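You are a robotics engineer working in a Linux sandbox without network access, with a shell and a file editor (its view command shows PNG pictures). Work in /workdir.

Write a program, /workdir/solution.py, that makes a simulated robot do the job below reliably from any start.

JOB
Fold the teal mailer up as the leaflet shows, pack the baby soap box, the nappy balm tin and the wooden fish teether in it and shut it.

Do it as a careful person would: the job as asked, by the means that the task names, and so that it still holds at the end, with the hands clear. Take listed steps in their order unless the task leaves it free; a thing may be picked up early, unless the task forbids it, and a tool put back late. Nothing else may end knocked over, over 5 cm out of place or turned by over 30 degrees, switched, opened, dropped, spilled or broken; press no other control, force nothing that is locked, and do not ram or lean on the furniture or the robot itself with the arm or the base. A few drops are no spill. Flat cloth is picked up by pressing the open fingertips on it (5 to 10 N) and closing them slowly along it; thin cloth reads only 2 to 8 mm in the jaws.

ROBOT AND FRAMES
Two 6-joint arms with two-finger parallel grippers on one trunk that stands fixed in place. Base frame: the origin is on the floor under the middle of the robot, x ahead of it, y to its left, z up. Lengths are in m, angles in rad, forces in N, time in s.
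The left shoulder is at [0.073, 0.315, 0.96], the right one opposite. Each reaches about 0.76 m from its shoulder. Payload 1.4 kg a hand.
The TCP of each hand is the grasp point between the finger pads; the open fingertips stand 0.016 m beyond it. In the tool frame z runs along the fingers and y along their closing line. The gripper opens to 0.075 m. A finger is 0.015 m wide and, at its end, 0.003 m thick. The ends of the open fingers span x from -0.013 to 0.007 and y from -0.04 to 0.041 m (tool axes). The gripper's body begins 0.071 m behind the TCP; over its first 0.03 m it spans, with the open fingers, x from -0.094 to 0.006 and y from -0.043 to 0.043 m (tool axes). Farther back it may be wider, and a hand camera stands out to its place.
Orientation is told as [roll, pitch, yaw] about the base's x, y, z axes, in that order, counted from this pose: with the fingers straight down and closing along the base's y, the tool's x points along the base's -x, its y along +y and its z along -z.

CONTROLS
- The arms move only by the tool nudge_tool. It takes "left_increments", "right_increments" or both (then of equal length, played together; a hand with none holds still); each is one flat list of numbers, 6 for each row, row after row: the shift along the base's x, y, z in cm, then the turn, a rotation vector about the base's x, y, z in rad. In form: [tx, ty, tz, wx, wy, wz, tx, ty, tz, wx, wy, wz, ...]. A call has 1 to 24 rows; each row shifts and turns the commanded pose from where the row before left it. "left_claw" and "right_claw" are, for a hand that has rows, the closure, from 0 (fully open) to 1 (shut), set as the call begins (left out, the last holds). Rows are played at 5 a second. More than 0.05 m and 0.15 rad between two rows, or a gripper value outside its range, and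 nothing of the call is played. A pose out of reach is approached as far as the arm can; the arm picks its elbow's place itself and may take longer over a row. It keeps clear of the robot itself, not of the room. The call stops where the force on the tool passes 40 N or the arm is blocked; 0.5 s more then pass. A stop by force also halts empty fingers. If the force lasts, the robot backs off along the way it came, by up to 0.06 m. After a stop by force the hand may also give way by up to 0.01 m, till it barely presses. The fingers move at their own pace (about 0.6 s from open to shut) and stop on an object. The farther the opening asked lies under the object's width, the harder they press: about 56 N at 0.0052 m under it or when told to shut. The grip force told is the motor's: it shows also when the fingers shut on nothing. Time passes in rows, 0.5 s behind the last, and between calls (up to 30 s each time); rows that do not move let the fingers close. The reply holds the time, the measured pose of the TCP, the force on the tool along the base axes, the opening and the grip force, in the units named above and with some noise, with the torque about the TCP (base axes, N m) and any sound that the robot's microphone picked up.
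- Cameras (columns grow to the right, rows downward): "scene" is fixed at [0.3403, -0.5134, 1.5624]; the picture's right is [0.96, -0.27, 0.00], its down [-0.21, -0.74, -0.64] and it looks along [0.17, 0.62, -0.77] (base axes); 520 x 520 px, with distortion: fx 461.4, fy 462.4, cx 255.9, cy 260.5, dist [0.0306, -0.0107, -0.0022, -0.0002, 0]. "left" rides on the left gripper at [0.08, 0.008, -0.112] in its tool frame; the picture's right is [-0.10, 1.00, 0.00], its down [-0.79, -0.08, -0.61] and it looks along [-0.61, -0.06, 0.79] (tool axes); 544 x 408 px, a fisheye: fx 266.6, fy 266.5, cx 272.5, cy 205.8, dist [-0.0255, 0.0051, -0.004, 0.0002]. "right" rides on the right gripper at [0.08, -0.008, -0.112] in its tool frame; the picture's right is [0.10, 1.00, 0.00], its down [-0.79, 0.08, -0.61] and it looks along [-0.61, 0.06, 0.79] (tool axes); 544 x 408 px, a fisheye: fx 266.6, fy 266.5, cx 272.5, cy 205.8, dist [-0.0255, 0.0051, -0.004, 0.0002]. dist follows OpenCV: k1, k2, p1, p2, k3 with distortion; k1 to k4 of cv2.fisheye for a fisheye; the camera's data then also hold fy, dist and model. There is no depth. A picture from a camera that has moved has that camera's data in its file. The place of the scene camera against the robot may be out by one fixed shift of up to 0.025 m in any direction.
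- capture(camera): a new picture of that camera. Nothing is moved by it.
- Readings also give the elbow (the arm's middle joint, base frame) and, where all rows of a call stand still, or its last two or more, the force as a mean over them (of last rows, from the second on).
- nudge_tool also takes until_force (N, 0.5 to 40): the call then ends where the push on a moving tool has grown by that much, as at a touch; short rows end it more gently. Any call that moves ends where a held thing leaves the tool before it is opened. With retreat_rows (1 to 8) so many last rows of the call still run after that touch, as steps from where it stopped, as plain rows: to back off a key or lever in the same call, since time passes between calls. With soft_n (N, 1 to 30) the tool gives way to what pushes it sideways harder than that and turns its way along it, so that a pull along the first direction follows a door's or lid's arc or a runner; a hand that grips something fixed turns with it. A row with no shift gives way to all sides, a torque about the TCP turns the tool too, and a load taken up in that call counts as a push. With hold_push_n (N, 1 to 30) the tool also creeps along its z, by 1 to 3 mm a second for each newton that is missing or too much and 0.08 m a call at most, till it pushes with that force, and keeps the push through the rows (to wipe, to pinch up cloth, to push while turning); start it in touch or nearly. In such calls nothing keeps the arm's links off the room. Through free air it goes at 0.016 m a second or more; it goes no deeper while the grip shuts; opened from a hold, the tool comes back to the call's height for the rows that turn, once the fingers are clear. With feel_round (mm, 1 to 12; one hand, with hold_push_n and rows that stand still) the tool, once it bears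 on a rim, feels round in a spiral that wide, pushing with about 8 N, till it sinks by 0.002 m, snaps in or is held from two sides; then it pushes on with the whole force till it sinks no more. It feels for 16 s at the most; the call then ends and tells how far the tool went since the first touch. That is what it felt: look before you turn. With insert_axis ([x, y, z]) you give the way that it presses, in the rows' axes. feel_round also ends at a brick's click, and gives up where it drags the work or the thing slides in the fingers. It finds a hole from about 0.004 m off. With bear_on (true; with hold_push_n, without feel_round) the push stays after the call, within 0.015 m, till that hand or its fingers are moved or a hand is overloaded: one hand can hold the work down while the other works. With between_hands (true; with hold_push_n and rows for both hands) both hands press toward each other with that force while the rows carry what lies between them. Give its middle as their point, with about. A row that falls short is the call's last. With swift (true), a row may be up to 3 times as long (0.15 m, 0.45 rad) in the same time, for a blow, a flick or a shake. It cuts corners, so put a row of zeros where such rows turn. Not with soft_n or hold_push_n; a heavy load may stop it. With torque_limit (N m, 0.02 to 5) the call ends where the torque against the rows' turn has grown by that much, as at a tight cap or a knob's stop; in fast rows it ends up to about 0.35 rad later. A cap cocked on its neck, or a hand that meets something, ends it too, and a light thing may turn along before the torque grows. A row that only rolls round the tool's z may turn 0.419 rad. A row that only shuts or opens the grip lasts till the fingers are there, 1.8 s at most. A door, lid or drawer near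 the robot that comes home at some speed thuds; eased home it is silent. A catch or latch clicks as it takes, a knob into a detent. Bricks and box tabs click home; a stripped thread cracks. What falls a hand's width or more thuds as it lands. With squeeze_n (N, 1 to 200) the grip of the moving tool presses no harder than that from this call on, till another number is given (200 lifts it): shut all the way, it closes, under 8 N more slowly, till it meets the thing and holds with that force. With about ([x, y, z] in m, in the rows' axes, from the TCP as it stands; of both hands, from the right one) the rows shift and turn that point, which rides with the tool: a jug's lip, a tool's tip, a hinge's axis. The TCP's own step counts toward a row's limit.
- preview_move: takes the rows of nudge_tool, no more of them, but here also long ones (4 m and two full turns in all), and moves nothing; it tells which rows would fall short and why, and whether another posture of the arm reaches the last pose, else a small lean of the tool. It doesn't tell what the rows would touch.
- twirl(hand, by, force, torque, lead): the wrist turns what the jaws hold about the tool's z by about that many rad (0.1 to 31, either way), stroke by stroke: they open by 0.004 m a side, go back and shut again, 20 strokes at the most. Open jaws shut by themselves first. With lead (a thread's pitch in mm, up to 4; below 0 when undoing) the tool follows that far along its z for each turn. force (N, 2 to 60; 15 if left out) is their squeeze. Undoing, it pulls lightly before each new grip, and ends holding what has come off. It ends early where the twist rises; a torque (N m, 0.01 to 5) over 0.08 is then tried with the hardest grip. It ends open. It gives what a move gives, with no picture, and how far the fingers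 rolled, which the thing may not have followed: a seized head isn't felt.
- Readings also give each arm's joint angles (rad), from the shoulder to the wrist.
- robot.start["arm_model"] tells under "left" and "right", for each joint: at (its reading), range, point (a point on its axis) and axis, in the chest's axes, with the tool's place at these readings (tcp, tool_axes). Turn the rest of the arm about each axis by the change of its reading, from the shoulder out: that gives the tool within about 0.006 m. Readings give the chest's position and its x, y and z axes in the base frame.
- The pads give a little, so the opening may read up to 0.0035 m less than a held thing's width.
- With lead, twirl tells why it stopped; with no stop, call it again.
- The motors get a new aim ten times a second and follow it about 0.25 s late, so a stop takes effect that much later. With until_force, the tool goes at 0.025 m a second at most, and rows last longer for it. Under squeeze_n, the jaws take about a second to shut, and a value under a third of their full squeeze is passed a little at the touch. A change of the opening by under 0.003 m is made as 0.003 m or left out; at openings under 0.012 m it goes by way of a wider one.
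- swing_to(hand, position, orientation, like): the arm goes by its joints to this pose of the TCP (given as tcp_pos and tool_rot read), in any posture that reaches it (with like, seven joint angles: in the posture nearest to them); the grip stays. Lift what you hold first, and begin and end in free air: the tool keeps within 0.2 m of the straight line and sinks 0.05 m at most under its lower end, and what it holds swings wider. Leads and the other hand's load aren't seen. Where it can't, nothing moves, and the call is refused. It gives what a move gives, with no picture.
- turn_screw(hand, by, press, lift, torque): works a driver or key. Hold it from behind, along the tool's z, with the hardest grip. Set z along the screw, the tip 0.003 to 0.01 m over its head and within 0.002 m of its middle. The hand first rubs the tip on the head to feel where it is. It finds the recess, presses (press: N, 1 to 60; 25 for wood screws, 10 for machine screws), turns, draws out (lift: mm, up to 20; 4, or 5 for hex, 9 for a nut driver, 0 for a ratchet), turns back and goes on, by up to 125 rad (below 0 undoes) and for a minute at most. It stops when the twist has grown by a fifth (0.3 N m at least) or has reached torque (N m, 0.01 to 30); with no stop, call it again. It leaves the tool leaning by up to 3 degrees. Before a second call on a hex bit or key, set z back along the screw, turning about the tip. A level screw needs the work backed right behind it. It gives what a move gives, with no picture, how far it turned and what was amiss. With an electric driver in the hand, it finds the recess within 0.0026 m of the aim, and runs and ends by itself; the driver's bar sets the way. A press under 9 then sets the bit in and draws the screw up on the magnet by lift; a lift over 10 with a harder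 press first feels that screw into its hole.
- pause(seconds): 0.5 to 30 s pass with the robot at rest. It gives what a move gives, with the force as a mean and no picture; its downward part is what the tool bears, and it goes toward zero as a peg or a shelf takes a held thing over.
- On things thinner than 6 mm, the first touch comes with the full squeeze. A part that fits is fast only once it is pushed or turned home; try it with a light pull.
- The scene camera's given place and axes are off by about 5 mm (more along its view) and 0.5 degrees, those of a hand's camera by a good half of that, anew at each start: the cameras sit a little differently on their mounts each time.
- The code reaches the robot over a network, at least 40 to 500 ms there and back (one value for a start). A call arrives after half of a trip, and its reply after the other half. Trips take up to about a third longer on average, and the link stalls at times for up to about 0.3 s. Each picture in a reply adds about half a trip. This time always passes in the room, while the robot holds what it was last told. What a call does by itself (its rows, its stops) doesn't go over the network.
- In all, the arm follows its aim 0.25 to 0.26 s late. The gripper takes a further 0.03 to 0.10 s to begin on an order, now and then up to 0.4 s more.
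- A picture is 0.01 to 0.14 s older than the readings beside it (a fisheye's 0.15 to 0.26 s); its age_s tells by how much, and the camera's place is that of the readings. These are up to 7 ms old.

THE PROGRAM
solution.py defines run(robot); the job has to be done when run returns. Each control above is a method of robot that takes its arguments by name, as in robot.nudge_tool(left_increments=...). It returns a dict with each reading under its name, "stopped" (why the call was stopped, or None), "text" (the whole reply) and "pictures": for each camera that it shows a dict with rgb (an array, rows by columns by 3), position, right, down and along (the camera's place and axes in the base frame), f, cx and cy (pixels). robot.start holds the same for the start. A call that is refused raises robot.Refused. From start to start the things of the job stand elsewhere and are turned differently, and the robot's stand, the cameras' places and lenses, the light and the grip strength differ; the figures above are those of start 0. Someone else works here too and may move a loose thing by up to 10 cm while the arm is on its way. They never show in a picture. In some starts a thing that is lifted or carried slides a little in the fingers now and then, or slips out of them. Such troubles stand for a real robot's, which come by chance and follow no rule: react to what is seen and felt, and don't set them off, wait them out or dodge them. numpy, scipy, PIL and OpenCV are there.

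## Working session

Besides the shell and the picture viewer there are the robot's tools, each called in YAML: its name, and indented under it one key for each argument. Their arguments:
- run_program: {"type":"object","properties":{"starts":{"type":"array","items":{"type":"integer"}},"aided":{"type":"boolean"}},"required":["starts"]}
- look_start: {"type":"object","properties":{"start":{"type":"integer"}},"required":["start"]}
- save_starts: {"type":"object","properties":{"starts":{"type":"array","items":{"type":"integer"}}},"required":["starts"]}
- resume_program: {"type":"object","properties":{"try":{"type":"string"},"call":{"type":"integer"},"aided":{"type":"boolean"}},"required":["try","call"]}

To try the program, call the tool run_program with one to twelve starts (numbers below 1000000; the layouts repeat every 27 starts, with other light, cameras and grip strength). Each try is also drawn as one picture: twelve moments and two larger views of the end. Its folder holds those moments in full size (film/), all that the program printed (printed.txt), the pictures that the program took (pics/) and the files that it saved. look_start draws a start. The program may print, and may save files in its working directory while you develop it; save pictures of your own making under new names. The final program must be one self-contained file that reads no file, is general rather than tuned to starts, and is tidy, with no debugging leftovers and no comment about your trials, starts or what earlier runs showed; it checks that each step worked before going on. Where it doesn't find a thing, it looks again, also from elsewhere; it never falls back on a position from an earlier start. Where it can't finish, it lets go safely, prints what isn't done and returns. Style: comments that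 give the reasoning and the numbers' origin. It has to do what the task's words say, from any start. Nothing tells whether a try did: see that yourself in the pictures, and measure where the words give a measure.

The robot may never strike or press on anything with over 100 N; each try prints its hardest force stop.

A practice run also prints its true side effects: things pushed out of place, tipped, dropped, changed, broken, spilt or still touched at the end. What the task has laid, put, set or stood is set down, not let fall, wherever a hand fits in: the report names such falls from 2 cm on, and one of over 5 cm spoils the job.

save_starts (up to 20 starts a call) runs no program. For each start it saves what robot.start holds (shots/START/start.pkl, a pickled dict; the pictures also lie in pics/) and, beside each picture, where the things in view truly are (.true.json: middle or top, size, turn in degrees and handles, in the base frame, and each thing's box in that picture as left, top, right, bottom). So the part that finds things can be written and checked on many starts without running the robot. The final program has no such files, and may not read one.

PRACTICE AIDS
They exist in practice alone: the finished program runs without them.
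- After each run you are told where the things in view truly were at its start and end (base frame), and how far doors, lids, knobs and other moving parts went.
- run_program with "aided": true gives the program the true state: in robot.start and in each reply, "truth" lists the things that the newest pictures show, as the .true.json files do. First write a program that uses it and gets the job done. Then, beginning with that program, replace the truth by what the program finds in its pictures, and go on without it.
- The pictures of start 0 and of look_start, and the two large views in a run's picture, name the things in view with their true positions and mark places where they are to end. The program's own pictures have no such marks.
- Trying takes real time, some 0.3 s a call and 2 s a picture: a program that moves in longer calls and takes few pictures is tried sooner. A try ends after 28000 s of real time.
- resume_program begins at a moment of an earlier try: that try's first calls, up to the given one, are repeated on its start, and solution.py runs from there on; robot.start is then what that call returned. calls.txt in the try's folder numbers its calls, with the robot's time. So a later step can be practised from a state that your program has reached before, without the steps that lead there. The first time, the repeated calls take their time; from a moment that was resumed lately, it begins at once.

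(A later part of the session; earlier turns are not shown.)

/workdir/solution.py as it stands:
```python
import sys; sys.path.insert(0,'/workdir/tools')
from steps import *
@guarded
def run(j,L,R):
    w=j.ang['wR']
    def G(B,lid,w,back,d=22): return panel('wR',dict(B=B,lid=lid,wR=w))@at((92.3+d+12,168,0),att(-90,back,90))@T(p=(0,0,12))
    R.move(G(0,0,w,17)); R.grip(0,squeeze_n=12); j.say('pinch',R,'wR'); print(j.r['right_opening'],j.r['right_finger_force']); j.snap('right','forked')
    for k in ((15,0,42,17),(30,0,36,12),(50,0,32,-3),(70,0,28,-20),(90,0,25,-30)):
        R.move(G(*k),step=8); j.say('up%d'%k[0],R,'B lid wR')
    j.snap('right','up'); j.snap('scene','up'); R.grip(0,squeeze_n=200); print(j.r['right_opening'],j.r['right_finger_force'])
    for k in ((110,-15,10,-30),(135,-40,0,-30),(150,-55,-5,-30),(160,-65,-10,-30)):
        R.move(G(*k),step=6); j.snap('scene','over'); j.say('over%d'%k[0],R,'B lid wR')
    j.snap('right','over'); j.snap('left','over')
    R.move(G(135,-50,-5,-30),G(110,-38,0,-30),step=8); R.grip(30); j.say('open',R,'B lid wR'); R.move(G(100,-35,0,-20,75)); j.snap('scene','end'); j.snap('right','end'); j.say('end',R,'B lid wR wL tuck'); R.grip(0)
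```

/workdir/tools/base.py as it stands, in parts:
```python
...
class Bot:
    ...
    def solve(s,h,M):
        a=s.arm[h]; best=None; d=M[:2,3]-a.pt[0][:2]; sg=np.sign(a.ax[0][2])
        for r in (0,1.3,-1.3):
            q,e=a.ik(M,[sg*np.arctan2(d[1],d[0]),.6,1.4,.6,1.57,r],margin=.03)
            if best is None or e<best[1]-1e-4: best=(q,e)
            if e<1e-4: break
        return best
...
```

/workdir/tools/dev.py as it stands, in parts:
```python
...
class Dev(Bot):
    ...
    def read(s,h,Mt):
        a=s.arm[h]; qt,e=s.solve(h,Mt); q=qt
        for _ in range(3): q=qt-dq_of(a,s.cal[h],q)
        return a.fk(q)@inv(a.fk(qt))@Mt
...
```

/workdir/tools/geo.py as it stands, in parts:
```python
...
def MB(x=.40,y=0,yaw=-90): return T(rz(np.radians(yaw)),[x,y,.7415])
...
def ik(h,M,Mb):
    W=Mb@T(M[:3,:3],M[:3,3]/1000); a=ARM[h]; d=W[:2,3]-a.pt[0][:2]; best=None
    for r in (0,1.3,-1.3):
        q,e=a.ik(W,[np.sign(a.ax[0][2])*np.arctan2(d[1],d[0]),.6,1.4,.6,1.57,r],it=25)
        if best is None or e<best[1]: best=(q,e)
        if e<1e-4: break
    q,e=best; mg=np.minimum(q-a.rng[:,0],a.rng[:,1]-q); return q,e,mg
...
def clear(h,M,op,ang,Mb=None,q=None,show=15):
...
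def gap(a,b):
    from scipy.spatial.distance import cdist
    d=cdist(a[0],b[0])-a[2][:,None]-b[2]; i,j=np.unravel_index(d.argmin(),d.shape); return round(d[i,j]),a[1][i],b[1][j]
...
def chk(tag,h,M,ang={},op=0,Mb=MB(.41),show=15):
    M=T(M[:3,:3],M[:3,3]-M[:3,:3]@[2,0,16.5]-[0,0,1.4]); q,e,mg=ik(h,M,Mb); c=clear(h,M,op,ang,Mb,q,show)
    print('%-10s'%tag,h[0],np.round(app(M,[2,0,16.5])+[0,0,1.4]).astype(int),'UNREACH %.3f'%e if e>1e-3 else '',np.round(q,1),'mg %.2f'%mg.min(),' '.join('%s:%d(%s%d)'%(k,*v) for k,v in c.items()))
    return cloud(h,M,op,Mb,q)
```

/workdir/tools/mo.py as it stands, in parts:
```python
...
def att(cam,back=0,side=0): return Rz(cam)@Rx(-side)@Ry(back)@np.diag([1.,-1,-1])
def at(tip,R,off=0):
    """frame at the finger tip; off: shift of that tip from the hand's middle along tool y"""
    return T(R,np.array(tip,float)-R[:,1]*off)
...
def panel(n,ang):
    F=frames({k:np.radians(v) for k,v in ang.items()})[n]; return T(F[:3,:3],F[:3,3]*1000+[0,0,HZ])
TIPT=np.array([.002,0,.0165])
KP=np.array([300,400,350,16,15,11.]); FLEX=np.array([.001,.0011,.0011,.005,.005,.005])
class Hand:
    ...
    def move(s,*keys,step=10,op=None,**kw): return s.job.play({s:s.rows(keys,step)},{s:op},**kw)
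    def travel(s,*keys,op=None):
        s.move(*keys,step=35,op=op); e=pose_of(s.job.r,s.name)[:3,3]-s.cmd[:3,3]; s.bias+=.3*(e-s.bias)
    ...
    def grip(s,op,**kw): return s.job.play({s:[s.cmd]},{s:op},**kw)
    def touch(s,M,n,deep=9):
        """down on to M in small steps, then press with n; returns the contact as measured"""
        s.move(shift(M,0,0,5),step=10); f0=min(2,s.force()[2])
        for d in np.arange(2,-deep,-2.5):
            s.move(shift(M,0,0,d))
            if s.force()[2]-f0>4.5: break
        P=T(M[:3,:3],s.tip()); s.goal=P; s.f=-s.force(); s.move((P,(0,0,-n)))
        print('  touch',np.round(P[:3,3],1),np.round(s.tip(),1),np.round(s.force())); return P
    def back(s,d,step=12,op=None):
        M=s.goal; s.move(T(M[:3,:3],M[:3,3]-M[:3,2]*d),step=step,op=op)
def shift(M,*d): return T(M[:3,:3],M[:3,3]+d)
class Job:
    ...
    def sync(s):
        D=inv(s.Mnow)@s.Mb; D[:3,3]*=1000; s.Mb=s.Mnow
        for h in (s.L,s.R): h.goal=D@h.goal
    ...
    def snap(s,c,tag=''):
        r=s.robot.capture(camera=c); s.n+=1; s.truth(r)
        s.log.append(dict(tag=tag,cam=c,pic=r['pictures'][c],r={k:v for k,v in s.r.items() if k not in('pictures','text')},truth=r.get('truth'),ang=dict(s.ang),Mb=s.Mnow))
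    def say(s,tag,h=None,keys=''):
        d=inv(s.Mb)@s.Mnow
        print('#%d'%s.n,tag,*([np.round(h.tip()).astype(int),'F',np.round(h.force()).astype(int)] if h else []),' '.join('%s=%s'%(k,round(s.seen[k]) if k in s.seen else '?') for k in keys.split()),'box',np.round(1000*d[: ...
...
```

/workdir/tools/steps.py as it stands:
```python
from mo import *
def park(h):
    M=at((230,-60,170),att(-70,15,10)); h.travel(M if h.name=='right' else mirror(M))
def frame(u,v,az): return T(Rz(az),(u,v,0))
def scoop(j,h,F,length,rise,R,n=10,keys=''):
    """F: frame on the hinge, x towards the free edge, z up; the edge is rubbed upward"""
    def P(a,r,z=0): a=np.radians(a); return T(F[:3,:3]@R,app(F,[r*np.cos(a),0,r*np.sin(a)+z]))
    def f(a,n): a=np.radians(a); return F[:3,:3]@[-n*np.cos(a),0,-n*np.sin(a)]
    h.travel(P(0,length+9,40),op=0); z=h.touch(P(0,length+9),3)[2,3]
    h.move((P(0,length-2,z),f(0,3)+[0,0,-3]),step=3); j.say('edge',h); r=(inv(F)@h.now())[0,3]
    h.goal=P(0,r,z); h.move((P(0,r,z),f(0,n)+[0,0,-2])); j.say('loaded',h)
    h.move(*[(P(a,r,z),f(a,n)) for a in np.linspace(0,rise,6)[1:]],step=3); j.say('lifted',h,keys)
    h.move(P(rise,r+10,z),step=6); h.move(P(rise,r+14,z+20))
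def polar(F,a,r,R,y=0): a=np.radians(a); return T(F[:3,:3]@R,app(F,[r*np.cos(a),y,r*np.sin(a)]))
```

View /workdir/v/a.png

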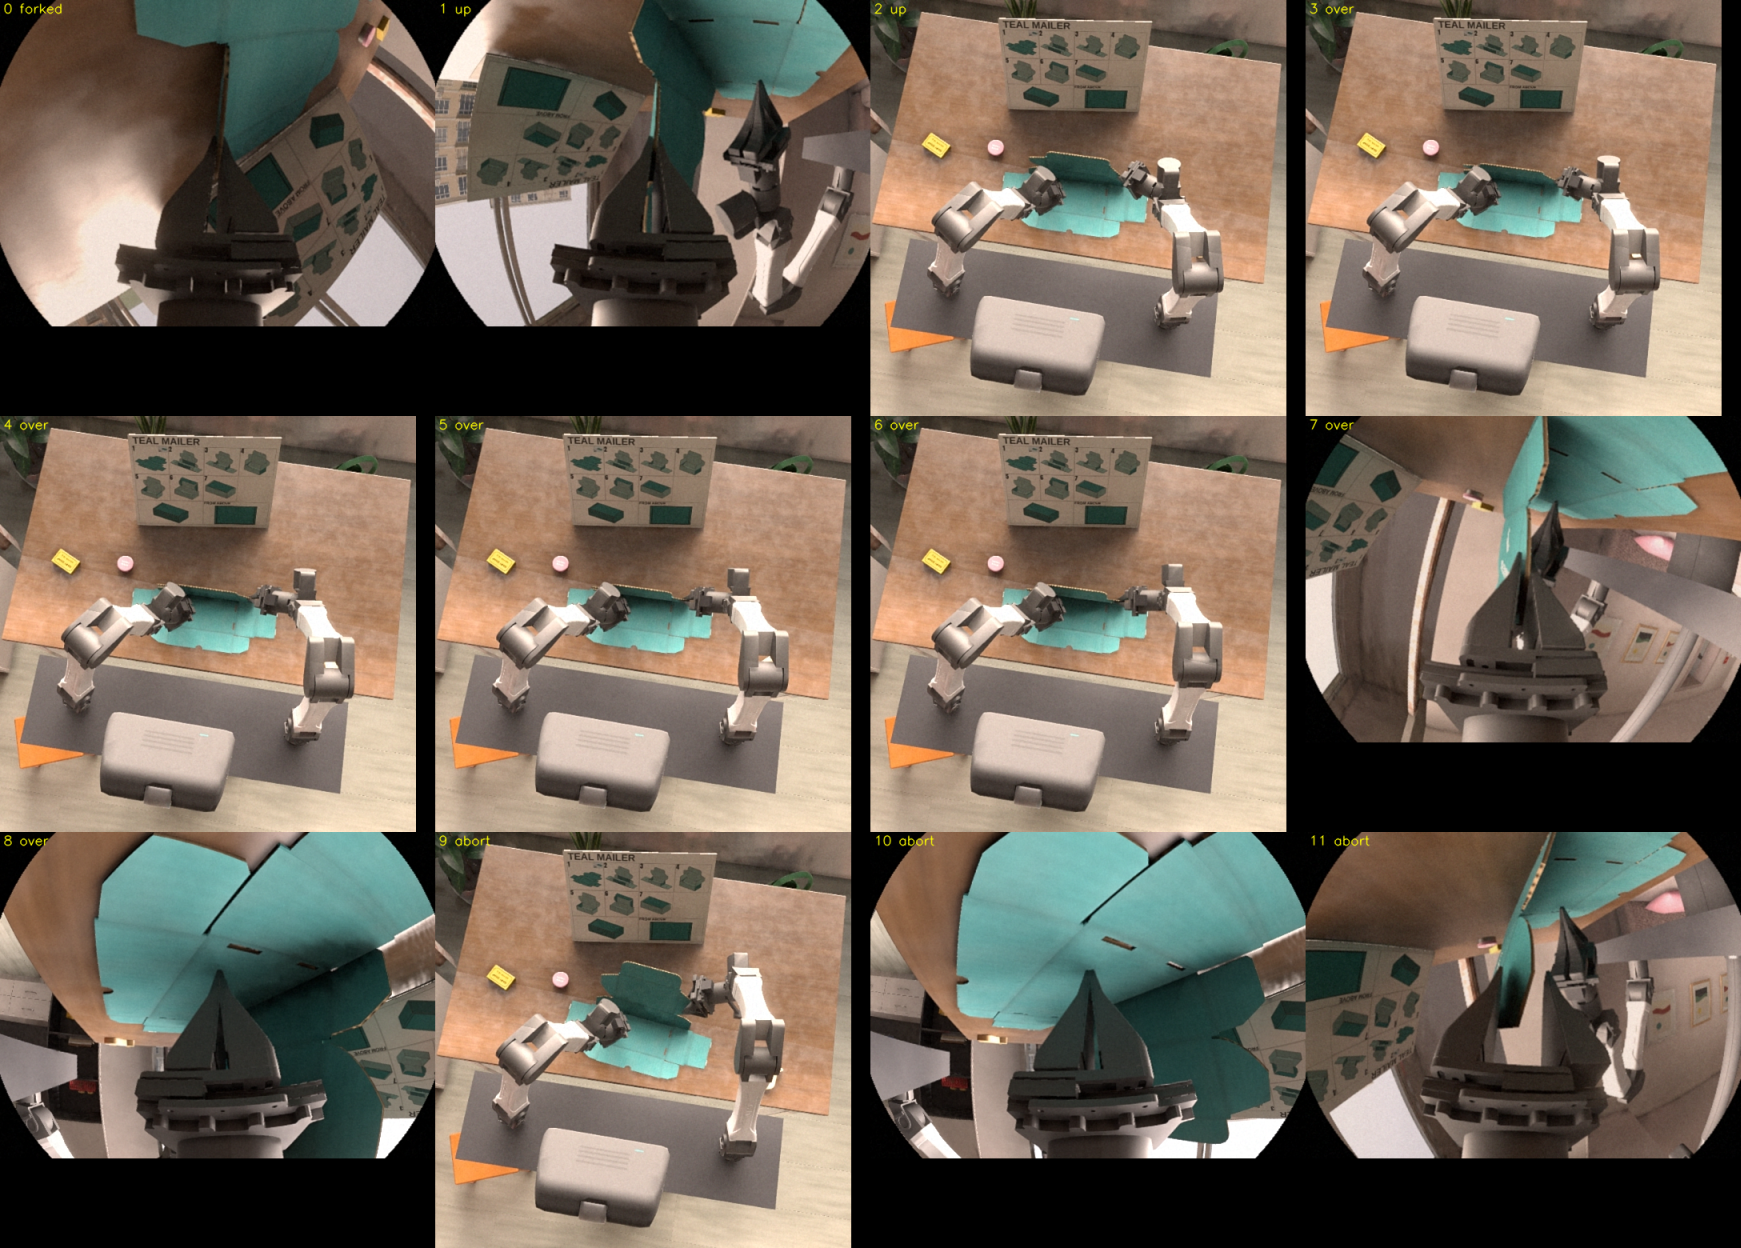

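View /workdir/start0/pics/000_scene.png

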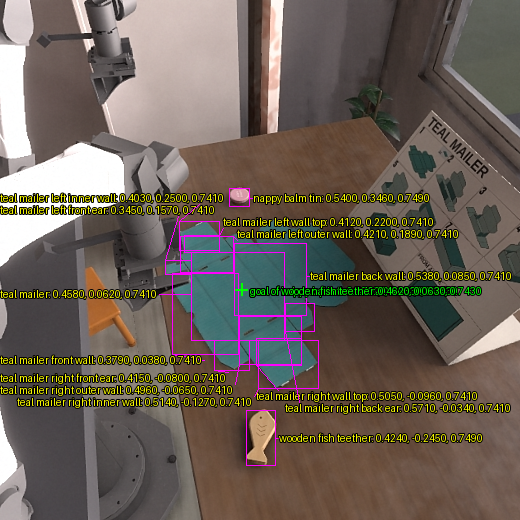

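```bash
cd /workdir; cat runs/033_start9/solution.py; cat > v/t.py <<'E'
import sys; sys.path.insert(0,'/workdir/tools')
from geo import *
Mb=MB(.38)
def P(a,r,R,u=82): a=np.radians(a); return at((u,54+r*np.cos(a),r*np.sin(a)),R)
print('--- pusher')
for B,lid,back,side in ((58,0,-15,55),(58,0,-22,55),(58,0,-22,50),(58,0,-15,62),(90,0,-8,55),(120,-15,0,50),(140,-40,0,45),(160,-60,0,40)):
    ang=dict(B=B,lid=lid,wR=15); chk('B%d b%d s%d'%(B,back,side),'right',P(B-7,46,att(-90,back,side)),ang,Mb=Mb)
print('--- holder')
for tip,o in (((-70,-42,4),(200,30)),((-80,-42,4),(200,40)),((-85,-40,4),(190,45)),((-60,-45,4),(225,40))):
    for B in (110,120,140,160):
        for lid in range(10,-100,-5):
            M=at(tip,att(*o)); M=T(M[:3,:3],M[:3,3]-M[:3,:3]@[2,0,16.5]-[0,0,1.4]); q,e,mg=ik('left',M,Mb)
            ang=dict(B=B,lid=lid,wR=15)
            if lid==10: ok=None
            c=clear('left',M,0,ang,Mb,q,1.5)
            if any(k in c for k in('lid','tuck','wL')): ok=(lid,c)
        print(tip,o,B,round(e,3),ok)
E
python v/t.py
```

```text
import sys; sys.path.insert(0,'/workdir/tools')
from steps import *
@guarded
def run(j,L,R):
    F=frame(92.3,172,0); A=att(-90,17,45)
    R.travel(polar(F,30,70,A)); P=R.touch(polar(F,0,57,A),2); F[2,3]=P[2,3]
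    R.move((polar(F,0,44,A),(0,0,-1)),step=4); j.say('under',R,'wR')
    R.move(*[polar(F,a,r,A) for a,r in ((15,41),(30,39),(50,37),(75,36),(98,36))],step=5); j.say('top',R,'wR')
    R.move(*[polar(F,a,r,A) for a,r in ((70,36),(40,38),(35,70))],step=8); j.snap('right','wing'); j.say('wing',R,'wR')
    L.move(shift(L.goal,0,0,30)); H=at((-62,-28,4),att(212,35)); L.travel(shift(H,0,0,30)); L.touch(H,22); j.snap('scene','hold'); j.sync(); j.snap('left','hold')
    w=j.ang['wR']
    def G(B,lid,w,back,d=22): return panel('wR',dict(B=B,lid=lid,wR=w))@at((92.3+d,168,0),att(-90,back,90))
    R.travel(G(0,0,w,17,65),op=20); j.snap('right','fork'); R.move(G(0,0,w,17),step=6); j.say('fork',R,'wR'); R.grip(7); j.snap('right','forked')
    for k in ((15,0,w,14),(30,0,42,7),(50,0,38,-7),(70,0,32,-20),(90,0,25,-30)):
        R.move(G(*k),step=8); j.say('up%d'%k[0],R,'B lid wR')
    j.snap('right','up'); j.snap('scene','up'); R.grip(0); print(j.r['right_opening'],j.r['right_finger_force'])
    for k in ((110,-15,10,-30),(135,-40,0,-30),(150,-55,-5,-30),(160,-65,-10,-30)):
        R.move(G(*k),step=6); j.say('over%d'%k[0],R,'B lid wR')
    j.snap('right','over'); j.snap('scene','over'); j.snap('left','over')
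    R.move(G(135,-50,-5,-30),G(110,-38,0,-30),step=8); R.grip(30); j.say('open',R,'B lid wR'); R.move(G(100,-35,0,-20,75)); j.snap('scene','end'); j.snap('right','end'); j.say('end',R,'B lid wR wL tuck'); R.grip(0)
--- pusher
B58 b-15 s55 r [82 83 36]  [ 0.2  1.3  0.8  1.2  0.6 -0.1] mg 0.29 B:-1(f+114) lid:-1(f+118) eBR:1(f+121) wR:-1(body81)
B58 b-22 s55 r [82 83 36] UNREACH 0.040 [ 0.2  1.4  0.6  1.4  0.6 -0.2] mg 0.16 B:0(f+114) lid:0(f+118) eBR:3(f+121) wR:-1(body113)
B58 b-22 s50 r [82 83 36] UNREACH 0.048 [ 0.2  1.5  0.5  1.4  0.7 -0.2] mg 0.11 B:0(f+114) lid:-1(f+122) eBR:3(f+121) wR:-1(body97)
B58 b-15 s62 r [82 83 36]  [ 0.1  1.4  0.7  1.3  0.5 -0.2] mg 0.23 B:-1(f+118) lid:0(f+118) eBR:2(f+125) wR:-1(f+122)
B90 b-8 s55 r [82 60 46]  [0.2 1.  1.4 0.8 0.6 0.1] mg 0.57 B:1(f+13) lid:3(f+114) eBR:4(f-118) wR:4(f+118)
B120 b0 s50 r [82 36 42]  [0.2 0.8 1.8 0.4 0.7 0.3] mg 0.68 B:0(f-14) lid:7(f+110) eBR:4(f-118) wR:7(f+117)
B140 b0 s45 r [82 23 34]  [0.2 0.8 1.8 0.3 0.8 0.3] mg 0.78 B:0(f-14) lid:9(f+16) eBR:7(f-118) wR:9(f+113)
B160 b0 s40 r [82 13 21]  [0.3 0.7 1.9 0.3 0.9 0.3] mg 0.87 B:1(f-14) lid:9(f+13) eBR:9(f-114) wR:10(f-110)
--- holder
(-70, -42, 4) (200, 30) 110 0.0 (-5, {'lid': (0, np.str_('body'), 158), 'tuck': (-8, np.str_('arm'), 200)})
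(-70, -42, 4) (200, 30) 120 0.0 (-20, {'lid': (-1, np.str_('body'), 148), 'tuck': (-4, np.str_('arm'), 200)})
(-70, -42, 4) (200, 30) 140 0.0 (-50, {'lid': (-1, np.str_('body'), 122), 'tuck': (0, np.str_('body'), 148)})
(-70, -42, 4) (200, 30) 160 0.0 (-75, {'lid': (0, np.str_('body'), 114), 'tuck': (0, np.str_('body'), 148)})
(-80, -42, 4) (200, 40) 110 0.0 (0, {'lid': (-1, np.str_('body'), 148)})
(-80, -42, 4) (200, 40) 120 0.0 (-15, {'lid': (-1, np.str_('body'), 148)})
(-80, -42, 4) (200, 40) 140 0.0 (-45, {'lid': (-1, np.str_('body'), 122), 'tuck': (-1, np.str_('body'), 148)})
(-80, -42, 4) (200, 40) 160 0.0 (-75, {'lid': (1, np.str_('body'), 131), 'tuck': (1, np.str_('body'), 131)})
(-85, -40, 4) (190, 45) 110 0.0 (0, {'lid': (0, np.str_('body'), 139), 'wL': (-1, np.str_('body'), 148)})
(-85, -40, 4) (190, 45) 120 0.0 (-15, {'lid': (-1, np.str_('body'), 131), 'wL': (0, np.str_('body'), 148)})
(-85, -40, 4) (190, 45) 140 0.0 (-45, {'lid': (-1, np.str_('body'), 122), 'wL': (-1, np.str_('body'), 131)})
(-85, -40, 4) (190, 45) 160 0.0 (-70, {'wL': (-1, np.str_('body'), 107)})
(-60, -45, 4) (225, 40) 110 0.0 (5, {'lid': (-1, np.str_('body'), 131)})
(-60, -45, 4) (225, 40) 120 0.0 (-10, {'lid': (-1, np.str_('body'), 148)})
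(-60, -45, 4) (225, 40) 140 0.0 (-45, {'lid': (-1, np.str_('body'), 131)})
(-60, -45, 4) (225, 40) 160 0.0 (-70, {'lid': (1, np.str_('body'), 131), 'tuck': (1, np.str_('body'), 131)})
```

```bash
cd /workdir; cat > v/t.py <<'E'
import sys; sys.path.insert(0,'/workdir/tools')
from geo import *
Mb=MB(.38)
def P(a,r,R,u=82): a=np.radians(a); return at((u,54+r*np.cos(a),r*np.sin(a)),R)
print('--- pusher')
for v,z,back,side in ((112,38,0,58),(112,38,0,62),(125,38,0,58),(112,38,5,58)):
    chk('v%d b%d s%d'%(v,back,side),'right',at((82,v,z),att(-90,back,side)),dict(B=58,wR=20,lid=5),Mb=Mb)
print('--- holder')
for tip,o in (((-40,-44,4),(180,15,45)),((-40,-44,4),(200,25,35)),((-40,-44,4),(180,25,40)),((-40,-44,4),(225,40,15)),((-40,-44,4),(160,10,48))):
    a=chk(str(o),'left',at(tip,att(*o)),Mb=Mb); b=chk('','right',P(153,46,att(-90,0,40)),Mb=Mb); print(gap(a,b))
    M=at(tip,att(*o)); M=T(M[:3,:3],M[:3,3]-M[:3,:3]@[2,0,16.5]-[0,0,1.4]); q,e,mg=ik('left',M,Mb); out=[]
    for B in (110,120,140,160):
        ok=None
        for lid in range(10,-100,-5):
            c=clear('left',M,0,dict(B=B,lid=lid,wR=15),Mb,q,1.5)
            if any(k in c for k in('lid','tuck','wL')): ok=(lid,' '.join('%s:%s%d'%(k,v[1],v[2]) for k,v in c.items()))
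        out.append((B,ok))
    print(out)
E
python v/t.py
```

```text
--- pusher
v112 b0 s58 r [ 82 112  38]  [0.1 1.1 1.3 0.6 0.6 0.2] mg 0.54 wR:2(body90)
v112 b0 s62 r [ 82 112  38]  [0.1 1.1 1.3 0.5 0.5 0.2] mg 0.47 wR:5(body90)
v125 b0 s58 r [ 82 125  38]  [0.1 1.1 1.2 0.6 0.6 0.2] mg 0.54 wR:12(body90)
v112 b5 s58 r [ 82 112  38]  [0.1 1.  1.5 0.3 0.6 0.4] mg 0.56 wR:1(body90)
--- holder
(180, 15, 45) l [-40 -44   4]  [ 1.1  0.6  2.5 -0.6  2.1 -0.8] mg 0.59 table:12(f-10)
           r [82 13 21]  [0.3 0.7 1.9 0.3 0.9 0.3] mg 0.87 
(115, np.str_('body'), np.str_('body'))
[(110, None), (120, None), (140, (5, 'lid:body101 tuck:body107')), (160, (-25, 'lid:body96 tuck:body139'))]
(200, 25, 35) l [-40 -44   4]  [ 1.   0.6  2.4 -0.4  2.  -0.5] mg 0.67 table:15(f-10)
           r [82 13 21]  [0.3 0.7 1.9 0.3 0.9 0.3] mg 0.87 
(101, np.str_('body'), np.str_('body'))
[(110, None), (120, None), (140, (-10, 'lid:body122 tuck:body150')), (160, (-40, 'lid:body114 tuck:body148'))]
(180, 25, 40) l [-40 -44   4]  [ 1.   0.6  2.6 -0.8  1.8 -0.9] mg 0.48 table:13(f-10)
           r [82 13 21]  [0.3 0.7 1.9 0.3 0.9 0.3] mg 0.87 
(126, np.str_('body'), np.str_('body'))
[(110, None), (120, None), (140, (0, 'lid:body107 tuck:arm169')), (160, (-30, 'lid:body101 tuck:body144'))]
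(225, 40, 15) l [-40 -44   4]  [ 0.9  0.5  2.5 -0.5  1.8 -0.1] mg 0.60 
           r [82 13 21]  [0.3 0.7 1.9 0.3 0.9 0.3] mg 0.87 
(108, np.str_('f-1'), np.str_('body'))
[(110, None), (120, (0, 'lid:body139 tuck:body139')), (140, (-30, 'tuck:body139')), (160, (-60, 'tuck:body131'))]
(160, 10, 48) l [-40 -44   4]  [ 1.   0.6  2.6 -0.9  1.9 -1.1] mg 0.45 table:11(f-10)
           r [82 13 21]  [0.3 0.7 1.9 0.3 0.9 0.3] mg 0.87 
(129, np.str_('f+1'), np.str_('f+1'))
[(110, None), (120, None), (140, (5, 'lid:body101 tuck:body127')), (160, (-25, 'lid:body90 tuck:body125'))]
```

```bash
cd /workdir; cat > solution.py <<'E'
import sys; sys.path.insert(0,'/workdir/tools')
from steps import *
@guarded
def run(j,L,R):
    w=j.ang['wR']
    L.move(shift(L.goal,0,0,25)); H=at((-40,-42,4),att(200,25,35)); L.travel(shift(H,0,0,25)); L.touch(H,22)
    def G(B,lid,w,back,d=22): return panel('wR',dict(B=B,lid=lid,wR=w))@at((92.3+d+12,168,0),att(-90,back,90))@T(p=(0,0,12))
    R.move(G(0,0,w,17)); R.grip(0,squeeze_n=12); j.say('pinch',R,'wR')
    for k in ((15,0,42,17),(30,0,36,12),(50,0,32,-3),(70,0,28,-20),(90,0,20,-30),(110,0,15,-35),(128,0,10,-40)):
        R.move(G(*k),step=8)
        if k[0]>80: j.snap('scene','up'); j.say('up%d'%k[0],R,'B lid wR')
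    R.move(G(100,0,10,-33),G(72,0,10,-20),step=12); R.grip(25); j.snap('scene','open'); j.say('open',R,'B lid wR'); R.back(55); R.grip(0,squeeze_n=200); j.snap('right','set');j.say('set',R,'B lid wR')
    A=att(-90,0,58)
    def P(a,r,side,u=82): a=np.radians(a); return at((u,54+r*np.cos(a),r*np.sin(a)),att(-90,0,side))
    M=at((82,125,38),A); R.travel(T(A,M[:3,3]-90*A[:,2])); R.move(M); j.say('behind',R,'B lid wR')
    R.move(at((82,80,44),A)); j.say('push',R,'B lid wR')
    for a,side in ((85,56),(110,52),(130,46),(145,42),(155,40)):
        R.move(P(a,45,side),step=6); j.snap('scene','over'); j.say('over%d'%a,R,'B lid wR')
    j.snap('right','over'); j.snap('left','over')
    R.move(P(130,46,46),P(100,46,52),P(75,48,56),at((82,105,44),A),step=10); R.back(90); j.snap('scene','end'); j.snap('right','end'); j.say('end',R,'B lid wR wL tuck')
E
```

```text
(no output)
```

resume_program:
  try: "033_start9"
  call: 55
  aided: true

```text
start 9: the program ran to its end; ended at 131 s after 42 calls; force stops 0; side effects: gift mailer is still touched; picture: runs/035_start9/film.png
truly, at the start (base frame, m): teal mailer middle [0.333, 0.003, 0.741], turned -91.0 degrees; baby soap box middle [0.469, 0.451, 0.749], turned 64.0 degrees; teal mailer inside top [0.337, 0.003, 0.743], turned -91.0 degrees; nappy balm tin middle [0.491, 0.267, 0.749], turned -99.0 degrees; wooden fish teether middle [0.286, -0.413, 0.749], turned 152.0 degrees; teal mailer right outer wall middle [0.33, -0.13, 0.741], turned to -0.0 degrees (shut 90.0, open 0.0); teal mailer right wall top middle [0.329, -0.162, 0.741], turned to 0.0 degrees (shut 90.0, open 0.0); teal mailer right front ear middle [0.249, -0.119, 0.741], turned to -0.0 degrees (shut 90.0, open 0.0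); teal mailer right back ear middle [0.412, -0.123, 0.741], turned to 0.0 degrees (shut 90.0, open 0.0); teal mailer right inner wall middle [0.329, -0.194, 0.741], turned to 0.0 degrees (shut 90.0, open 0.0); teal mailer front wall middle [0.25, 0.005, 0.741], turned to 0.0 degrees (shut 90.0, open 0.0); teal mailer back wall middle [0.416, 0.001, 0.741], turned to -0.0 degrees (shut 90.0, open 0.0); teal mailer left wall top middle [0.337, 0.167, 0.741], turned to 0.0 degrees (shut 90.0, open 0.0); teal mailer left outer wall middle [0.336, 0.135, 0.741], turned to -0.0 degrees (shut 90.0, open 0.0); teal mailer left front ear middle [0.254, 0.128, 0.741], turned to -0.0 degrees (shut 90.0, open 0.0); teal mailer left inner wall middle [0.338, 0.199, 0.741], turned to 0.0 degrees (shut 90.0, open 0.0)
truly, at the end (base frame, m): teal mailer middle [0.375, 0.008, 0.741], turned -88.0 degrees; baby soap box middle [0.469, 0.451, 0.749], turned 64.0 degrees; teal mailer inside top [0.379, 0.008, 0.743], turned -88.0 degrees; nappy balm tin middle [0.491, 0.267, 0.749], turned -99.0 degrees; wooden fish teether middle [0.286, -0.413, 0.749], turned 152.0 degrees; teal mailer front wall middle [0.292, 0.005, 0.742], turned to 1.3 degrees (shut 90.0, open 0.0); teal mailer right lid wing middle [0.449, -0.097, 0.852], turned to 38.5 degrees (shut 90.0, open 0.0); teal mailer left front ear middle [0.288, 0.128, 0.742], turned to 0.1 degrees (shut 90.0, open 0.0); teal mailer left outer wall middle [0.369, 0.141, 0.742], turned to 0.1 degrees (shut 90.0, open 0.0); teal mailer right back ear middle [0.441, -0.113, 0.768], turned to -0.4 degrees (shut 90.0, open 0.0); teal mailer back wall middle [0.436, 0.011, 0.77], turned to 75.1 degrees (shut 90.0, open 0.0); teal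 mailer left wall top middle [0.368, 0.173, 0.742], turned to -0.0 degrees (shut 90.0, open 0.0); teal mailer left back ear middle [0.431, 0.134, 0.768], turned to -1.2 degrees (shut 90.0, open 0.0); teal mailer right inner wall middle [0.383, -0.188, 0.742], turned to -0.0 degrees (shut 90.0, open 0.0); teal mailer right wall top middle [0.382, -0.157, 0.742], turned to -0.0 degrees (shut 90.0, open 0.0); teal mailer right outer wall middle [0.38, -0.124, 0.742], turned to 0.0 degrees (shut 90.0, open 0.0)
truly, parts that move: teal mailer right outer wall turns from 90 (shut) to 0 (open) degrees: -0 at the start, -0 to 0.2 on the way, 0 at the end; teal mailer right wall top turns from 90 (shut) to 0 (open) degrees: 0 at the start, 0 to 0 on the way, -0 at the end; teal mailer right front ear turns from 90 (shut) to 0 (open) degrees: -0 at the start, -0 to -0 on the way, 0 at the end; teal mailer right back ear turns from 90 (shut) to 0 (open) degrees: 0 at the start, -8.2 to 0.1 on the way, -0.4 at the end; teal mailer right inner wall turns from 90 (shut) to 0 (open) degrees: 0 at the start, 0 to 0 on the way, -0 at the end; teal mailer front wall turns from 90 (shut) to 0 (open) degrees: 0 at the start, 0 to 2.9 on the way, 1.3 at the end; teal mailer back wall turns from 90 (shut) to 0 (open) degrees: -0 at the start, -0 to 138.8 on the way, 75.1 at the end; teal mailer left wall top turns from 90 (shut) to 0 (open) degrees: 0 at the start, 0 to 0 on the way, -0 at the end
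state 76.8_0.3336_0.0696_0.7599_0.5418_-0.1164_0.7828.pkl 0.0004 76.8
  touch [-39.6 -39.8   8. ] [-38.  -41.6   6.3] [ 2.  2. 17.]
#7 pinch [107 172  20] F [ 1 -2  0] wR=48 box [-4 -3] 0
#13 up90 [118  55 115] F [4 3 4] B=74 lid=15 wR=25 box [-5 -2] 1
#15 up110 [120  25 110] F [6 2 3] B=88 lid=? wR=24 box [-5 -2] 1
#17 up128 [120  -3  95] F [ 7 -1  6] B=100 lid=27 wR=26 box [-7 -1] 2
#20 open [117  86 107] F [-1 -1  0] B=50 lid=14 wR=36 box [-7 -1] 2
#23 set [166  81 129] F [0 0 0] B=46 lid=? wR=38 box [-7 -1] 2
#25 behind [ 81 124  41] F [ 0 -1  1] B=46 lid=14 wR=38 box [-7 -1] 2
#26 push [82 90 49] F [1 6 2] B=58 lid=13 wR=38 box [-7 -1] 2
#28 over85 [81 67 57] F [6 2 7] B=81 lid=13 wR=38 box [-7 -1] 2
#30 over110 [82 44 55] F [9 4 7] B=107 lid=13 wR=38 box [-7 -1] 2
#32 over130 [76 26 46] F [2 3 5] B=127 lid=8 wR=38 box [-7 -1] 2
#34 over145 [75 20 41] F [ 4  2 10] B=135 lid=-4 wR=38 box [-7 -1] 2
#36 over155 [73 17 38] F [ 5  2 11] B=139 lid=-10 wR=38 box [-7 -1] 2
#42 end [159 104  90] F [ 0 -1  0] B=75 lid=? wR=38 wL=? tuck=? box [-7 -1] 2
calls 42 {'F': 1, 'B': 75, 'wR': 38, 'eBL': -1}
```

```bash
cd /workdir; python - <<'E'
s=open('tools/mo.py').read()
s=s.replace("    def back(s,","""    def give(s):
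        A,pts,axs,_=s.arm.fk(s.q,True); Jm=np.cross(axs,app(A,TIPT)-pts)@s.job.Mb[:3,:3]
        return 1000*Jm.T@(Jm*(1/KP+FLEX)[:,None])
    def follow(s,M,f,step=8,gain=.8,top=14):
        s.move((M,f),step=step); e=M[:3,3]-s.tip(); f=f+gain*np.linalg.solve(s.give()+1.0*np.eye(3),e)
        s.e=e; return f*min(1,top/np.linalg.norm(f))
    def back(s,""")
open('tools/mo.py','w').write(s)
E
cat > solution.py <<'E'
import sys; sys.path.insert(0,'/workdir/tools')
from steps import *
@guarded
def run(j,L,R):
    w=j.ang['wR']
    L.move(shift(L.goal,0,0,25)); H=at((-30,-40,4),att(180,15,45)); L.travel(shift(H,0,0,25)); L.touch(H,22); j.snap('scene'); j.sync()
    def G(B,lid,w,back,d=20): return panel('wR',dict(B=B,lid=lid,wR=w))@at((92.3+d+12,168,0),att(-90,back,90))@T(p=(0,0,12))
    R.move(G(0,0,w,17)); R.grip(0); j.say('pinch',R,'wR'); print(j.r['right_opening'],j.r['right_finger_force']); f=np.zeros(3)
    for k in ((18,-3,44,17),(38,-12,40,14),(58,-24,34,5),(80,-35,26,-8),(100,-42,18,-20),(120,-47,8,-28),(140,-52,0,-32),(158,-58,-10,-32),(158,-58,-20,-32)):
        f=R.follow(G(*k),f); j.snap('scene','up'); j.say('up%d'%k[0],R,'B lid wR'); print('   e',np.round(R.e),'f',np.round(f))
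    j.snap('right','over'); j.snap('left','over')
    R.move((G(130,-45,-10,-30),f/2),G(100,-32,0,-25),G(84,-25,0,-20),step=10); R.grip(25); j.snap('scene','open'); j.say('open',R,'B lid wR'); R.back(55); R.grip(0); j.snap('right','set');j.say('set',R,'B lid wR')
E
cat > v/t.py <<'E'
import sys; sys.path.insert(0,'/workdir/tools')
from geo import *
Mb=MB(.375)
def G(B,lid,w,back,d=20): return panel('wR',dict(B=B,lid=lid,wR=w))@at((92.3+d+12,168,0),att(-90,back,90))@T(p=(0,0,12))
for k in ((0,0,48,17),(18,-3,44,17),(38,-12,40,14),(58,-24,34,5),(80,-35,26,-8),(100,-42,18,-20),(120,-47,8,-28),(140,-52,0,-32),(158,-58,-10,-32),(158,-58,-20,-32),(130,-45,-10,-30),(100,-32,0,-25),(84,-25,0,-20)):
    chk(str(k),'right',G(*k),dict(B=k[0],lid=k[1],wR=k[2]),Mb=Mb,show=8)
E
python v/t.py
```

```text
(0, 0, 48, 17) r [106 172  17]  [0.1 1.  1.4 0.2 0.9 0.4] mg 0.90 wR:-1(f+13)
(18, -3, 44, 17) r [107 163  48]  [ 0.1  0.8  1.8 -0.2  0.9  0.4] mg 0.86 wR:-1(f+13)
(38, -12, 40, 14) r [108 147  75]  [ 0.1  0.7  2.  -0.4  0.8  0.4] mg 0.79 wR:-1(f+13)
(58, -24, 34, 5) r [109 126  92]  [ 0.1  0.7  2.  -0.3  0.7  0.2] mg 0.63 wR:-1(f+13)
(80, -35, 26, -8) r [110  96 103]  [ 0.1  0.6  1.9  0.   0.5 -0.1] mg 0.48 wR:-1(f+125)
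(100, -42, 18, -20) r [112  66 106]  [ 0.1  0.6  1.8  0.4  0.5 -0.6] mg 0.45 wR:-1(f+13)
(120, -47, 8, -28) r [113  37 101]  [ 0.1  0.5  1.9  0.5  0.5 -1. ] mg 0.48 wR:-1(f+17)
(140, -52, 0, -32) r [114  11  88]  [ 0.2  0.4  2.1  0.4  0.6 -1.3] mg 0.54 wR:-1(f+129)
(158, -58, -10, -32) r [114  -5  73]  [ 0.2  0.4  2.2  0.4  0.6 -1.6] mg 0.50 wR:-1(f+19)
(158, -58, -20, -32) r [113  -1  73]  [ 0.2  0.5  2.   0.7  0.6 -1.9] mg 0.21 wR:-1(f+13)
(130, -45, -10, -30) r [114  25  95]  [ 0.1  0.6  1.7  0.9  0.5 -1.6] mg 0.42 wR:-1(f+113)
(100, -32, 0, -25) r [113  63 106]  [ 0.1  0.8  1.5  1.   0.4 -1.3] mg 0.37 wR:-1(f+17)
(84, -25, 0, -20) r [113  87 104]  [ 0.1  1.   1.1  1.3  0.3 -1.4] mg 0.20 wR:-1(f+17)
```

resume_program:
  try: "033_start9"
  call: 55
  aided: true

```text
start 9: the program ran to its end; ended at 116 s after 37 calls; force stops 0; side effects: gift mailer is still touched; picture: runs/036_start9/film.png
truly, at the start (base frame, m): teal mailer middle [0.333, 0.003, 0.741], turned -91.0 degrees; baby soap box middle [0.469, 0.451, 0.749], turned 64.0 degrees; teal mailer inside top [0.337, 0.003, 0.743], turned -91.0 degrees; nappy balm tin middle [0.491, 0.267, 0.749], turned -99.0 degrees; wooden fish teether middle [0.286, -0.413, 0.749], turned 152.0 degrees; teal mailer right outer wall middle [0.33, -0.13, 0.741], turned to -0.0 degrees (shut 90.0, open 0.0); teal mailer right wall top middle [0.329, -0.162, 0.741], turned to 0.0 degrees (shut 90.0, open 0.0); teal mailer right front ear middle [0.249, -0.119, 0.741], turned to -0.0 degrees (shut 90.0, open 0.0); teal mailer right back ear middle [0.412, -0.123, 0.741], turned to 0.0 degrees (shut 90.0, open 0.0); teal mailer right inner wall middle [0.329, -0.194, 0.741], turned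 to 0.0 degrees (shut 90.0, open 0.0); teal mailer front wall middle [0.25, 0.005, 0.741], turned to 0.0 degrees (shut 90.0, open 0.0); teal mailer back wall middle [0.416, 0.001, 0.741], turned to -0.0 degrees (shut 90.0, open 0.0); teal mailer left wall top middle [0.337, 0.167, 0.741], turned to 0.0 degrees (shut 90.0, open 0.0); teal mailer left outer wall middle [0.336, 0.135, 0.741], turned to -0.0 degrees (shut 90.0, open 0.0); teal mailer left front ear middle [0.254, 0.128, 0.741], turned to -0.0 degrees (shut 90.0, open 0.0); teal mailer left inner wall middle [0.338, 0.199, 0.741], turned to 0.0 degrees (shut 90.0, open 0.0)
truly, at the end (base frame, m): teal mailer middle [0.369, 0.014, 0.741], turned -90.0 degrees; baby soap box middle [0.469, 0.451, 0.749], turned 64.0 degrees; teal mailer inside top [0.373, 0.014, 0.743], turned -90.0 degrees; nappy balm tin middle [0.491, 0.267, 0.749], turned -99.0 degrees; wooden fish teether middle [0.286, -0.413, 0.749], turned 152.0 degrees; teal mailer front wall middle [0.286, 0.013, 0.742], turned to 1.3 degrees (shut 90.0, open 0.0); teal mailer right lid wing middle [0.465, -0.099, 0.841], turned to 0.5 degrees (shut 90.0, open 0.0); teal mailer left front ear middle [0.287, 0.137, 0.742], turned to 0.1 degrees (shut 90.0, open 0.0); teal mailer back wall middle [0.428, 0.014, 0.77], turned to 80.7 degrees (shut 90.0, open 0.0); teal mailer left outer wall middle [0.369, 0.146, 0.742], turned to 0.2 degrees (shut 90.0, open 0.0); teal mailer right back ear middle [0.438, -0.107, 0.767], turned to -26.3 degrees (shut 90.0, open 0.0); teal mailer left wall top middle [0.369, 0.178, 0.742], turned to -0.0 degrees (shut 90.0, open 0.0); teal mailer left back ear middle [0.438, 0.135, 0.767], turned to -26.3 degrees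 (shut 90.0, open 0.0); teal mailer right front ear middle [0.288, -0.11, 0.742], turned to 0.0 degrees (shut 90.0, open 0.0); teal mailer lid middle [0.464, 0.014, 0.841], turned to -27.6 degrees (shut 90.0, open 0.0); teal mailer left inner wall middle [0.369, 0.21, 0.742], turned to -0.0 degrees (shut 90.0, open 0.0)
truly, parts that move: teal mailer right outer wall turns from 90 (shut) to 0 (open) degrees: -0 at the start, -0 to 0.5 on the way, 0 at the end; teal mailer right wall top turns from 90 (shut) to 0 (open) degrees: 0 at the start, 0 to 0 on the way, -0 at the end; teal mailer right front ear turns from 90 (shut) to 0 (open) degrees: -0 at the start, -0 to -0 on the way, 0 at the end; teal mailer right back ear turns from 90 (shut) to 0 (open) degrees: 0 at the start, -56.6 to 0.1 on the way, -26.3 at the end; teal mailer right inner wall turns from 90 (shut) to 0 (open) degrees: 0 at the start, 0 to 0 on the way, -0 at the end; teal mailer front wall turns from 90 (shut) to 0 (open) degrees: 0 at the start, 0 to 5.4 on the way, 1.3 at the end; teal mailer back wall turns from 90 (shut) to 0 (open) degrees: -0 at the start, -0 to 154.6 on the way, 80.7 at the end; teal mailer left wall top turns from 90 (shut) to 0 (open) degrees: 0 at the start, 0 to 0 on the way, -0 at the end
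state 76.8_0.3336_0.0696_0.7599_0.5418_-0.1164_0.7828.pkl 0.0004 76.8
  touch [-27.3 -33.8   7.5] [-27.1 -35.    6.1] [ 0.  0. 21.]
#11 pinch [106 171  18] F [ 1 -2  1] wR=47 box [-1  0] 0
0.0021 53.9
#13 up18 [111 165  44] F [-1  5 -5] B=12 lid=4 wR=45 box [0 0] 0
   e [-4. -2.  5.] f [-0. -1.  1.]
#15 up38 [112 154  72] F [-4  6 -6] B=20 lid=0 wR=42 box [0 0] 0
   e [-4. -7.  3.] f [-1. -2.  2.]
#17 up58 [112 136  89] F [-2  5 -6] B=32 lid=-3 wR=37 box [ 0 -1] 0
   e [ -3. -10.   3.] f [-0. -4.  3.]
#19 up80 [116 112 101] F [ 1  7 -4] B=50 lid=-4 wR=30 box [ 0 -1] 0
   e [ -5. -16.   2.] f [-1. -7.  4.]
#21 up100 [117  80 106] F [ 6  4 -1] B=73 lid=-10 wR=21 box [-2 -1] 0
   e [ -5. -14.  -1.] f [ -2. -10.   3.]
#23 up120 [116  52 110] F [13  9  7] B=98 lid=-20 wR=10 box [-4 -1] 1
   e [ -2. -15. -10.] f [ -4. -12.  -0.]
#25 up140 [115   9  92] F [12  7  2] B=136 lid=-47 wR=2 box [-8 -2] 0
   e [-1.  2. -4.] f [ -6. -12.  -2.]
#27 up158 [113  -5  85] F [18  5 20] B=148 lid=-46 wR=-8 box [-8 -2] 0
   e [  1.   1. -12.] f [ -7. -10.  -6.]
#29 up158 [112  -3  80] F [14  6 12] B=153 lid=-51 wR=-18 box [-9 -2] 0
   e [ 1.  2. -6.] f [-7. -9. -8.]
#34 open [115  84 104] F [-1 -3  1] B=81 lid=-28 wR=0 box [-9 -2] 0
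  unreachable right [144.  93. 113.] [ 0.01  1.1   1.01  1.54  0.35 -1.55] 0.007
  unreachable right [154.  95. 116.] [-0.01  1.12  0.94  1.54  0.36 -1.61] 0.03
  unreachable right [165.  97. 120.] [-0.03  1.16  0.86  1.54  0.37 -1.66] 0.056
#37 set [166 130 105] F [ 1  4 -1] B=81 lid=-28 wR=0 box [-9 -2] 0
calls 37 {'F': 1, 'B': 81, 'lid': -28, 'eBR': -26, 'eBL': -26}
```

```bash
cd /workdir; cat runs/036_start9/calls.txt | tail -8; cat > v/t.py <<'E'
import sys; sys.path.insert(0,'/workdir/tools')
from geo import *
Mb=MB(.37)
def P(a,r,R,u): a=np.radians(a); return at((u,-54-r*np.cos(a),r*np.sin(a)),R)
for tip,o in (((-25,22,4),(180,38,0)),((-25,22,4),(170,38,0)),((-35,22,4),(180,40,0))):
  a=chk(str(o),'left',at(tip,att(*o)),dict(B=81,lid=-28,F=160,eBL=-26),Mb=Mb)
  for F,aa,r,back,side in ((0,0,68,17,-12),(30,42,56,17,-12),(8,0,54,17,-45),(60,55,45,17,-45),(110,104,45,20,-40),(160,153,45,25,-25)):
    b=chk('F%d'%F,'right',P(aa,r,att(0,back,side),50),dict(B=81,lid=-28,F=F),Mb=Mb,show=8); print('    ',gap(a,b))
E
python v/t.py
```

```text
85 107.1 s capture
86 107.4 s capture
87 110.5 s nudge_tool
88 111.7 s nudge_tool
89 111.9 s capture
90 114.0 s nudge_tool
91 115.1 s nudge_tool
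92 115.3 s capture
(180, 38, 0) l [-25  22   4]  [ 0.5  0.7  1.9  0.1  1.  -0.9] mg 0.98 F:10(f-131) B:4(body90) lid:0(body90) wL:9(body101)
F0         r [  50 -122    0]  [ 1.   0.4  2.4 -0.   1.6 -0.6] mg 0.64 
     (80, np.str_('body'), np.str_('body'))
F30        r [ 50 -96  37]  [ 0.9  0.3  2.3  0.2  1.6 -0.7] mg 0.73 F:7(f+14)
     (54, np.str_('body'), np.str_('body'))
F8         r [  50 -108    0]  [ 1.3  0.6  2.6 -0.7  2.2 -0.6] mg 0.43 F:-1(f-112)
     (126, np.str_('body'), np.str_('body'))
F60        r [ 50 -80  37]  [ 1.2  0.4  2.6 -0.5  2.1 -0.7] mg 0.44 F:1(f-114)
     (95, np.str_('body'), np.str_('body'))
F110       r [ 50 -43  44]  [ 1.   0.3  2.6 -0.5  1.9 -0.8] mg 0.50 F:1(f-14)
     (56, np.str_('body'), np.str_('body'))
F160       r [ 50 -14  20]  [ 0.8  0.4  2.4 -0.3  1.5 -0.9] mg 0.66 F:1(f+14)
     (5, np.str_('body'), np.str_('body'))
(170, 38, 0) l [-25  22   4]  [ 0.5  0.7  1.8  0.3  1.  -1.1] mg 0.92 F:13(f-131) B:4(body84) lid:-1(body101) eBL:14(cam132) wL:8(body113)
F0         r [  50 -122    0]  [ 1.   0.4  2.4 -0.   1.6 -0.6] mg 0.64 
     (78, np.str_('body'), np.str_('body'))
F30        r [ 50 -96  37]  [ 0.9  0.3  2.3  0.2  1.6 -0.7] mg 0.73 F:7(f+14)
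     (52, np.str_('body'), np.str_('body'))
F8         r [  50 -108    0]  [ 1.3  0.6  2.6 -0.7  2.2 -0.6] mg 0.43 F:-1(f-112)
     (123, np.str_('body'), np.str_('body'))
F60        r [ 50 -80  37]  [ 1.2  0.4  2.6 -0.5  2.1 -0.7] mg 0.44 F:1(f-114)
     (93, np.str_('body'), np.str_('body'))
F110       r [ 50 -43  44]  [ 1.   0.3  2.6 -0.5  1.9 -0.8] mg 0.50 F:1(f-14)
     (55, np.str_('body'), np.str_('body'))
F160       r [ 50 -14  20]  [ 0.8  0.4  2.4 -0.3  1.5 -0.9] mg 0.66 F:1(f+14)
     (11, np.str_('body'), np.str_('body'))
(180, 40, 0) l [-35  22   4]  [ 0.5  0.7  2.   0.1  1.  -0.9] mg 0.94 F:10(f-131) B:2(body90) lid:-1(body90) eBL:11(body90) wL:2(body90)
F0         r [  50 -122    0]  [ 1.   0.4  2.4 -0.   1.6 -0.6] mg 0.64 
     (81, np.str_('body'), np.str_('body'))
F30        r [ 50 -96  37]  [ 0.9  0.3  2.3  0.2  1.6 -0.7] mg 0.73 F:7(f+14)
     (55, np.str_('body'), np.str_('body'))
F8         r [  50 -108    0]  [ 1.3  0.6  2.6 -0.7  2.2 -0.6] mg 0.43 F:-1(f-112)
     (129, np.str_('body'), np.str_('body'))
F60        r [ 50 -80  37]  [ 1.2  0.4  2.6 -0.5  2.1 -0.7] mg 0.44 F:1(f-114)
     (98, np.str_('body'), np.str_('body'))
F110       r [ 50 -43  44]  [ 1.   0.3  2.6 -0.5  1.9 -0.8] mg 0.50 F:1(f-14)
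     (60, np.str_('body'), np.str_('body'))
F160       r [ 50 -14  20]  [ 0.8  0.4  2.4 -0.3  1.5 -0.9] mg 0.66 F:1(f+14)
     (16, np.str_('body'), np.str_('body'))
```

```bash
cd /workdir; cat > solution.py <<'E'
import sys; sys.path.insert(0,'/workdir/tools')
from steps import *
@guarded
def run(j,L,R):
    j.snap('scene'); j.sync()
    R.travel(at((220,40,140),att(-70,10,30)),at((150,-100,110),att(-20,17,0)))
    L.move(shift(L.goal,0,0,25)); H=at((-25,18,4),att(188,38)); L.travel(shift(H,0,0,25)); L.touch(H,22); j.snap('left','hold'); j.sync()
    F=frame(45,-54,-90); 
    scoop(j,R,F,58.6,40,att(90,17,-12),keys='F'); j.snap('right','scooped'); j.say('scooped',R,'F')
    A=att(90,17,-45)
    R.travel(polar(F,25,78,A)); P=R.touch(polar(F,0,67,A),2); F[2,3]=P[2,3]
    R.move((polar(F,0,53,A),(0,0,-1)),step=4); j.say('under',R,'F'); f=np.zeros(3)
    for a,r,back,side in ((14,50,17,-45),(30,48,17,-45),(55,46,17,-45),(85,45,17,-45),(115,45,20,-40),(140,45,24,-30),(152,45,25,-25),(152,45,25,-25)):
        f=R.follow(polar(F,a,r,att(90,back,side)),f,step=5); j.snap('left'); j.say('F%d'%a,R,'F eFL eFR'); print('   e',np.round(R.e),'f',np.round(f))
    R.move((polar(F,120,47,att(90,20,-35)),f/2),polar(F,80,50,A),polar(F,60,80,A)); j.snap('right','end'); j.snap('scene','end'); j.say('end',R,'F eFL eFR')
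E
```

```text
(no output)
```

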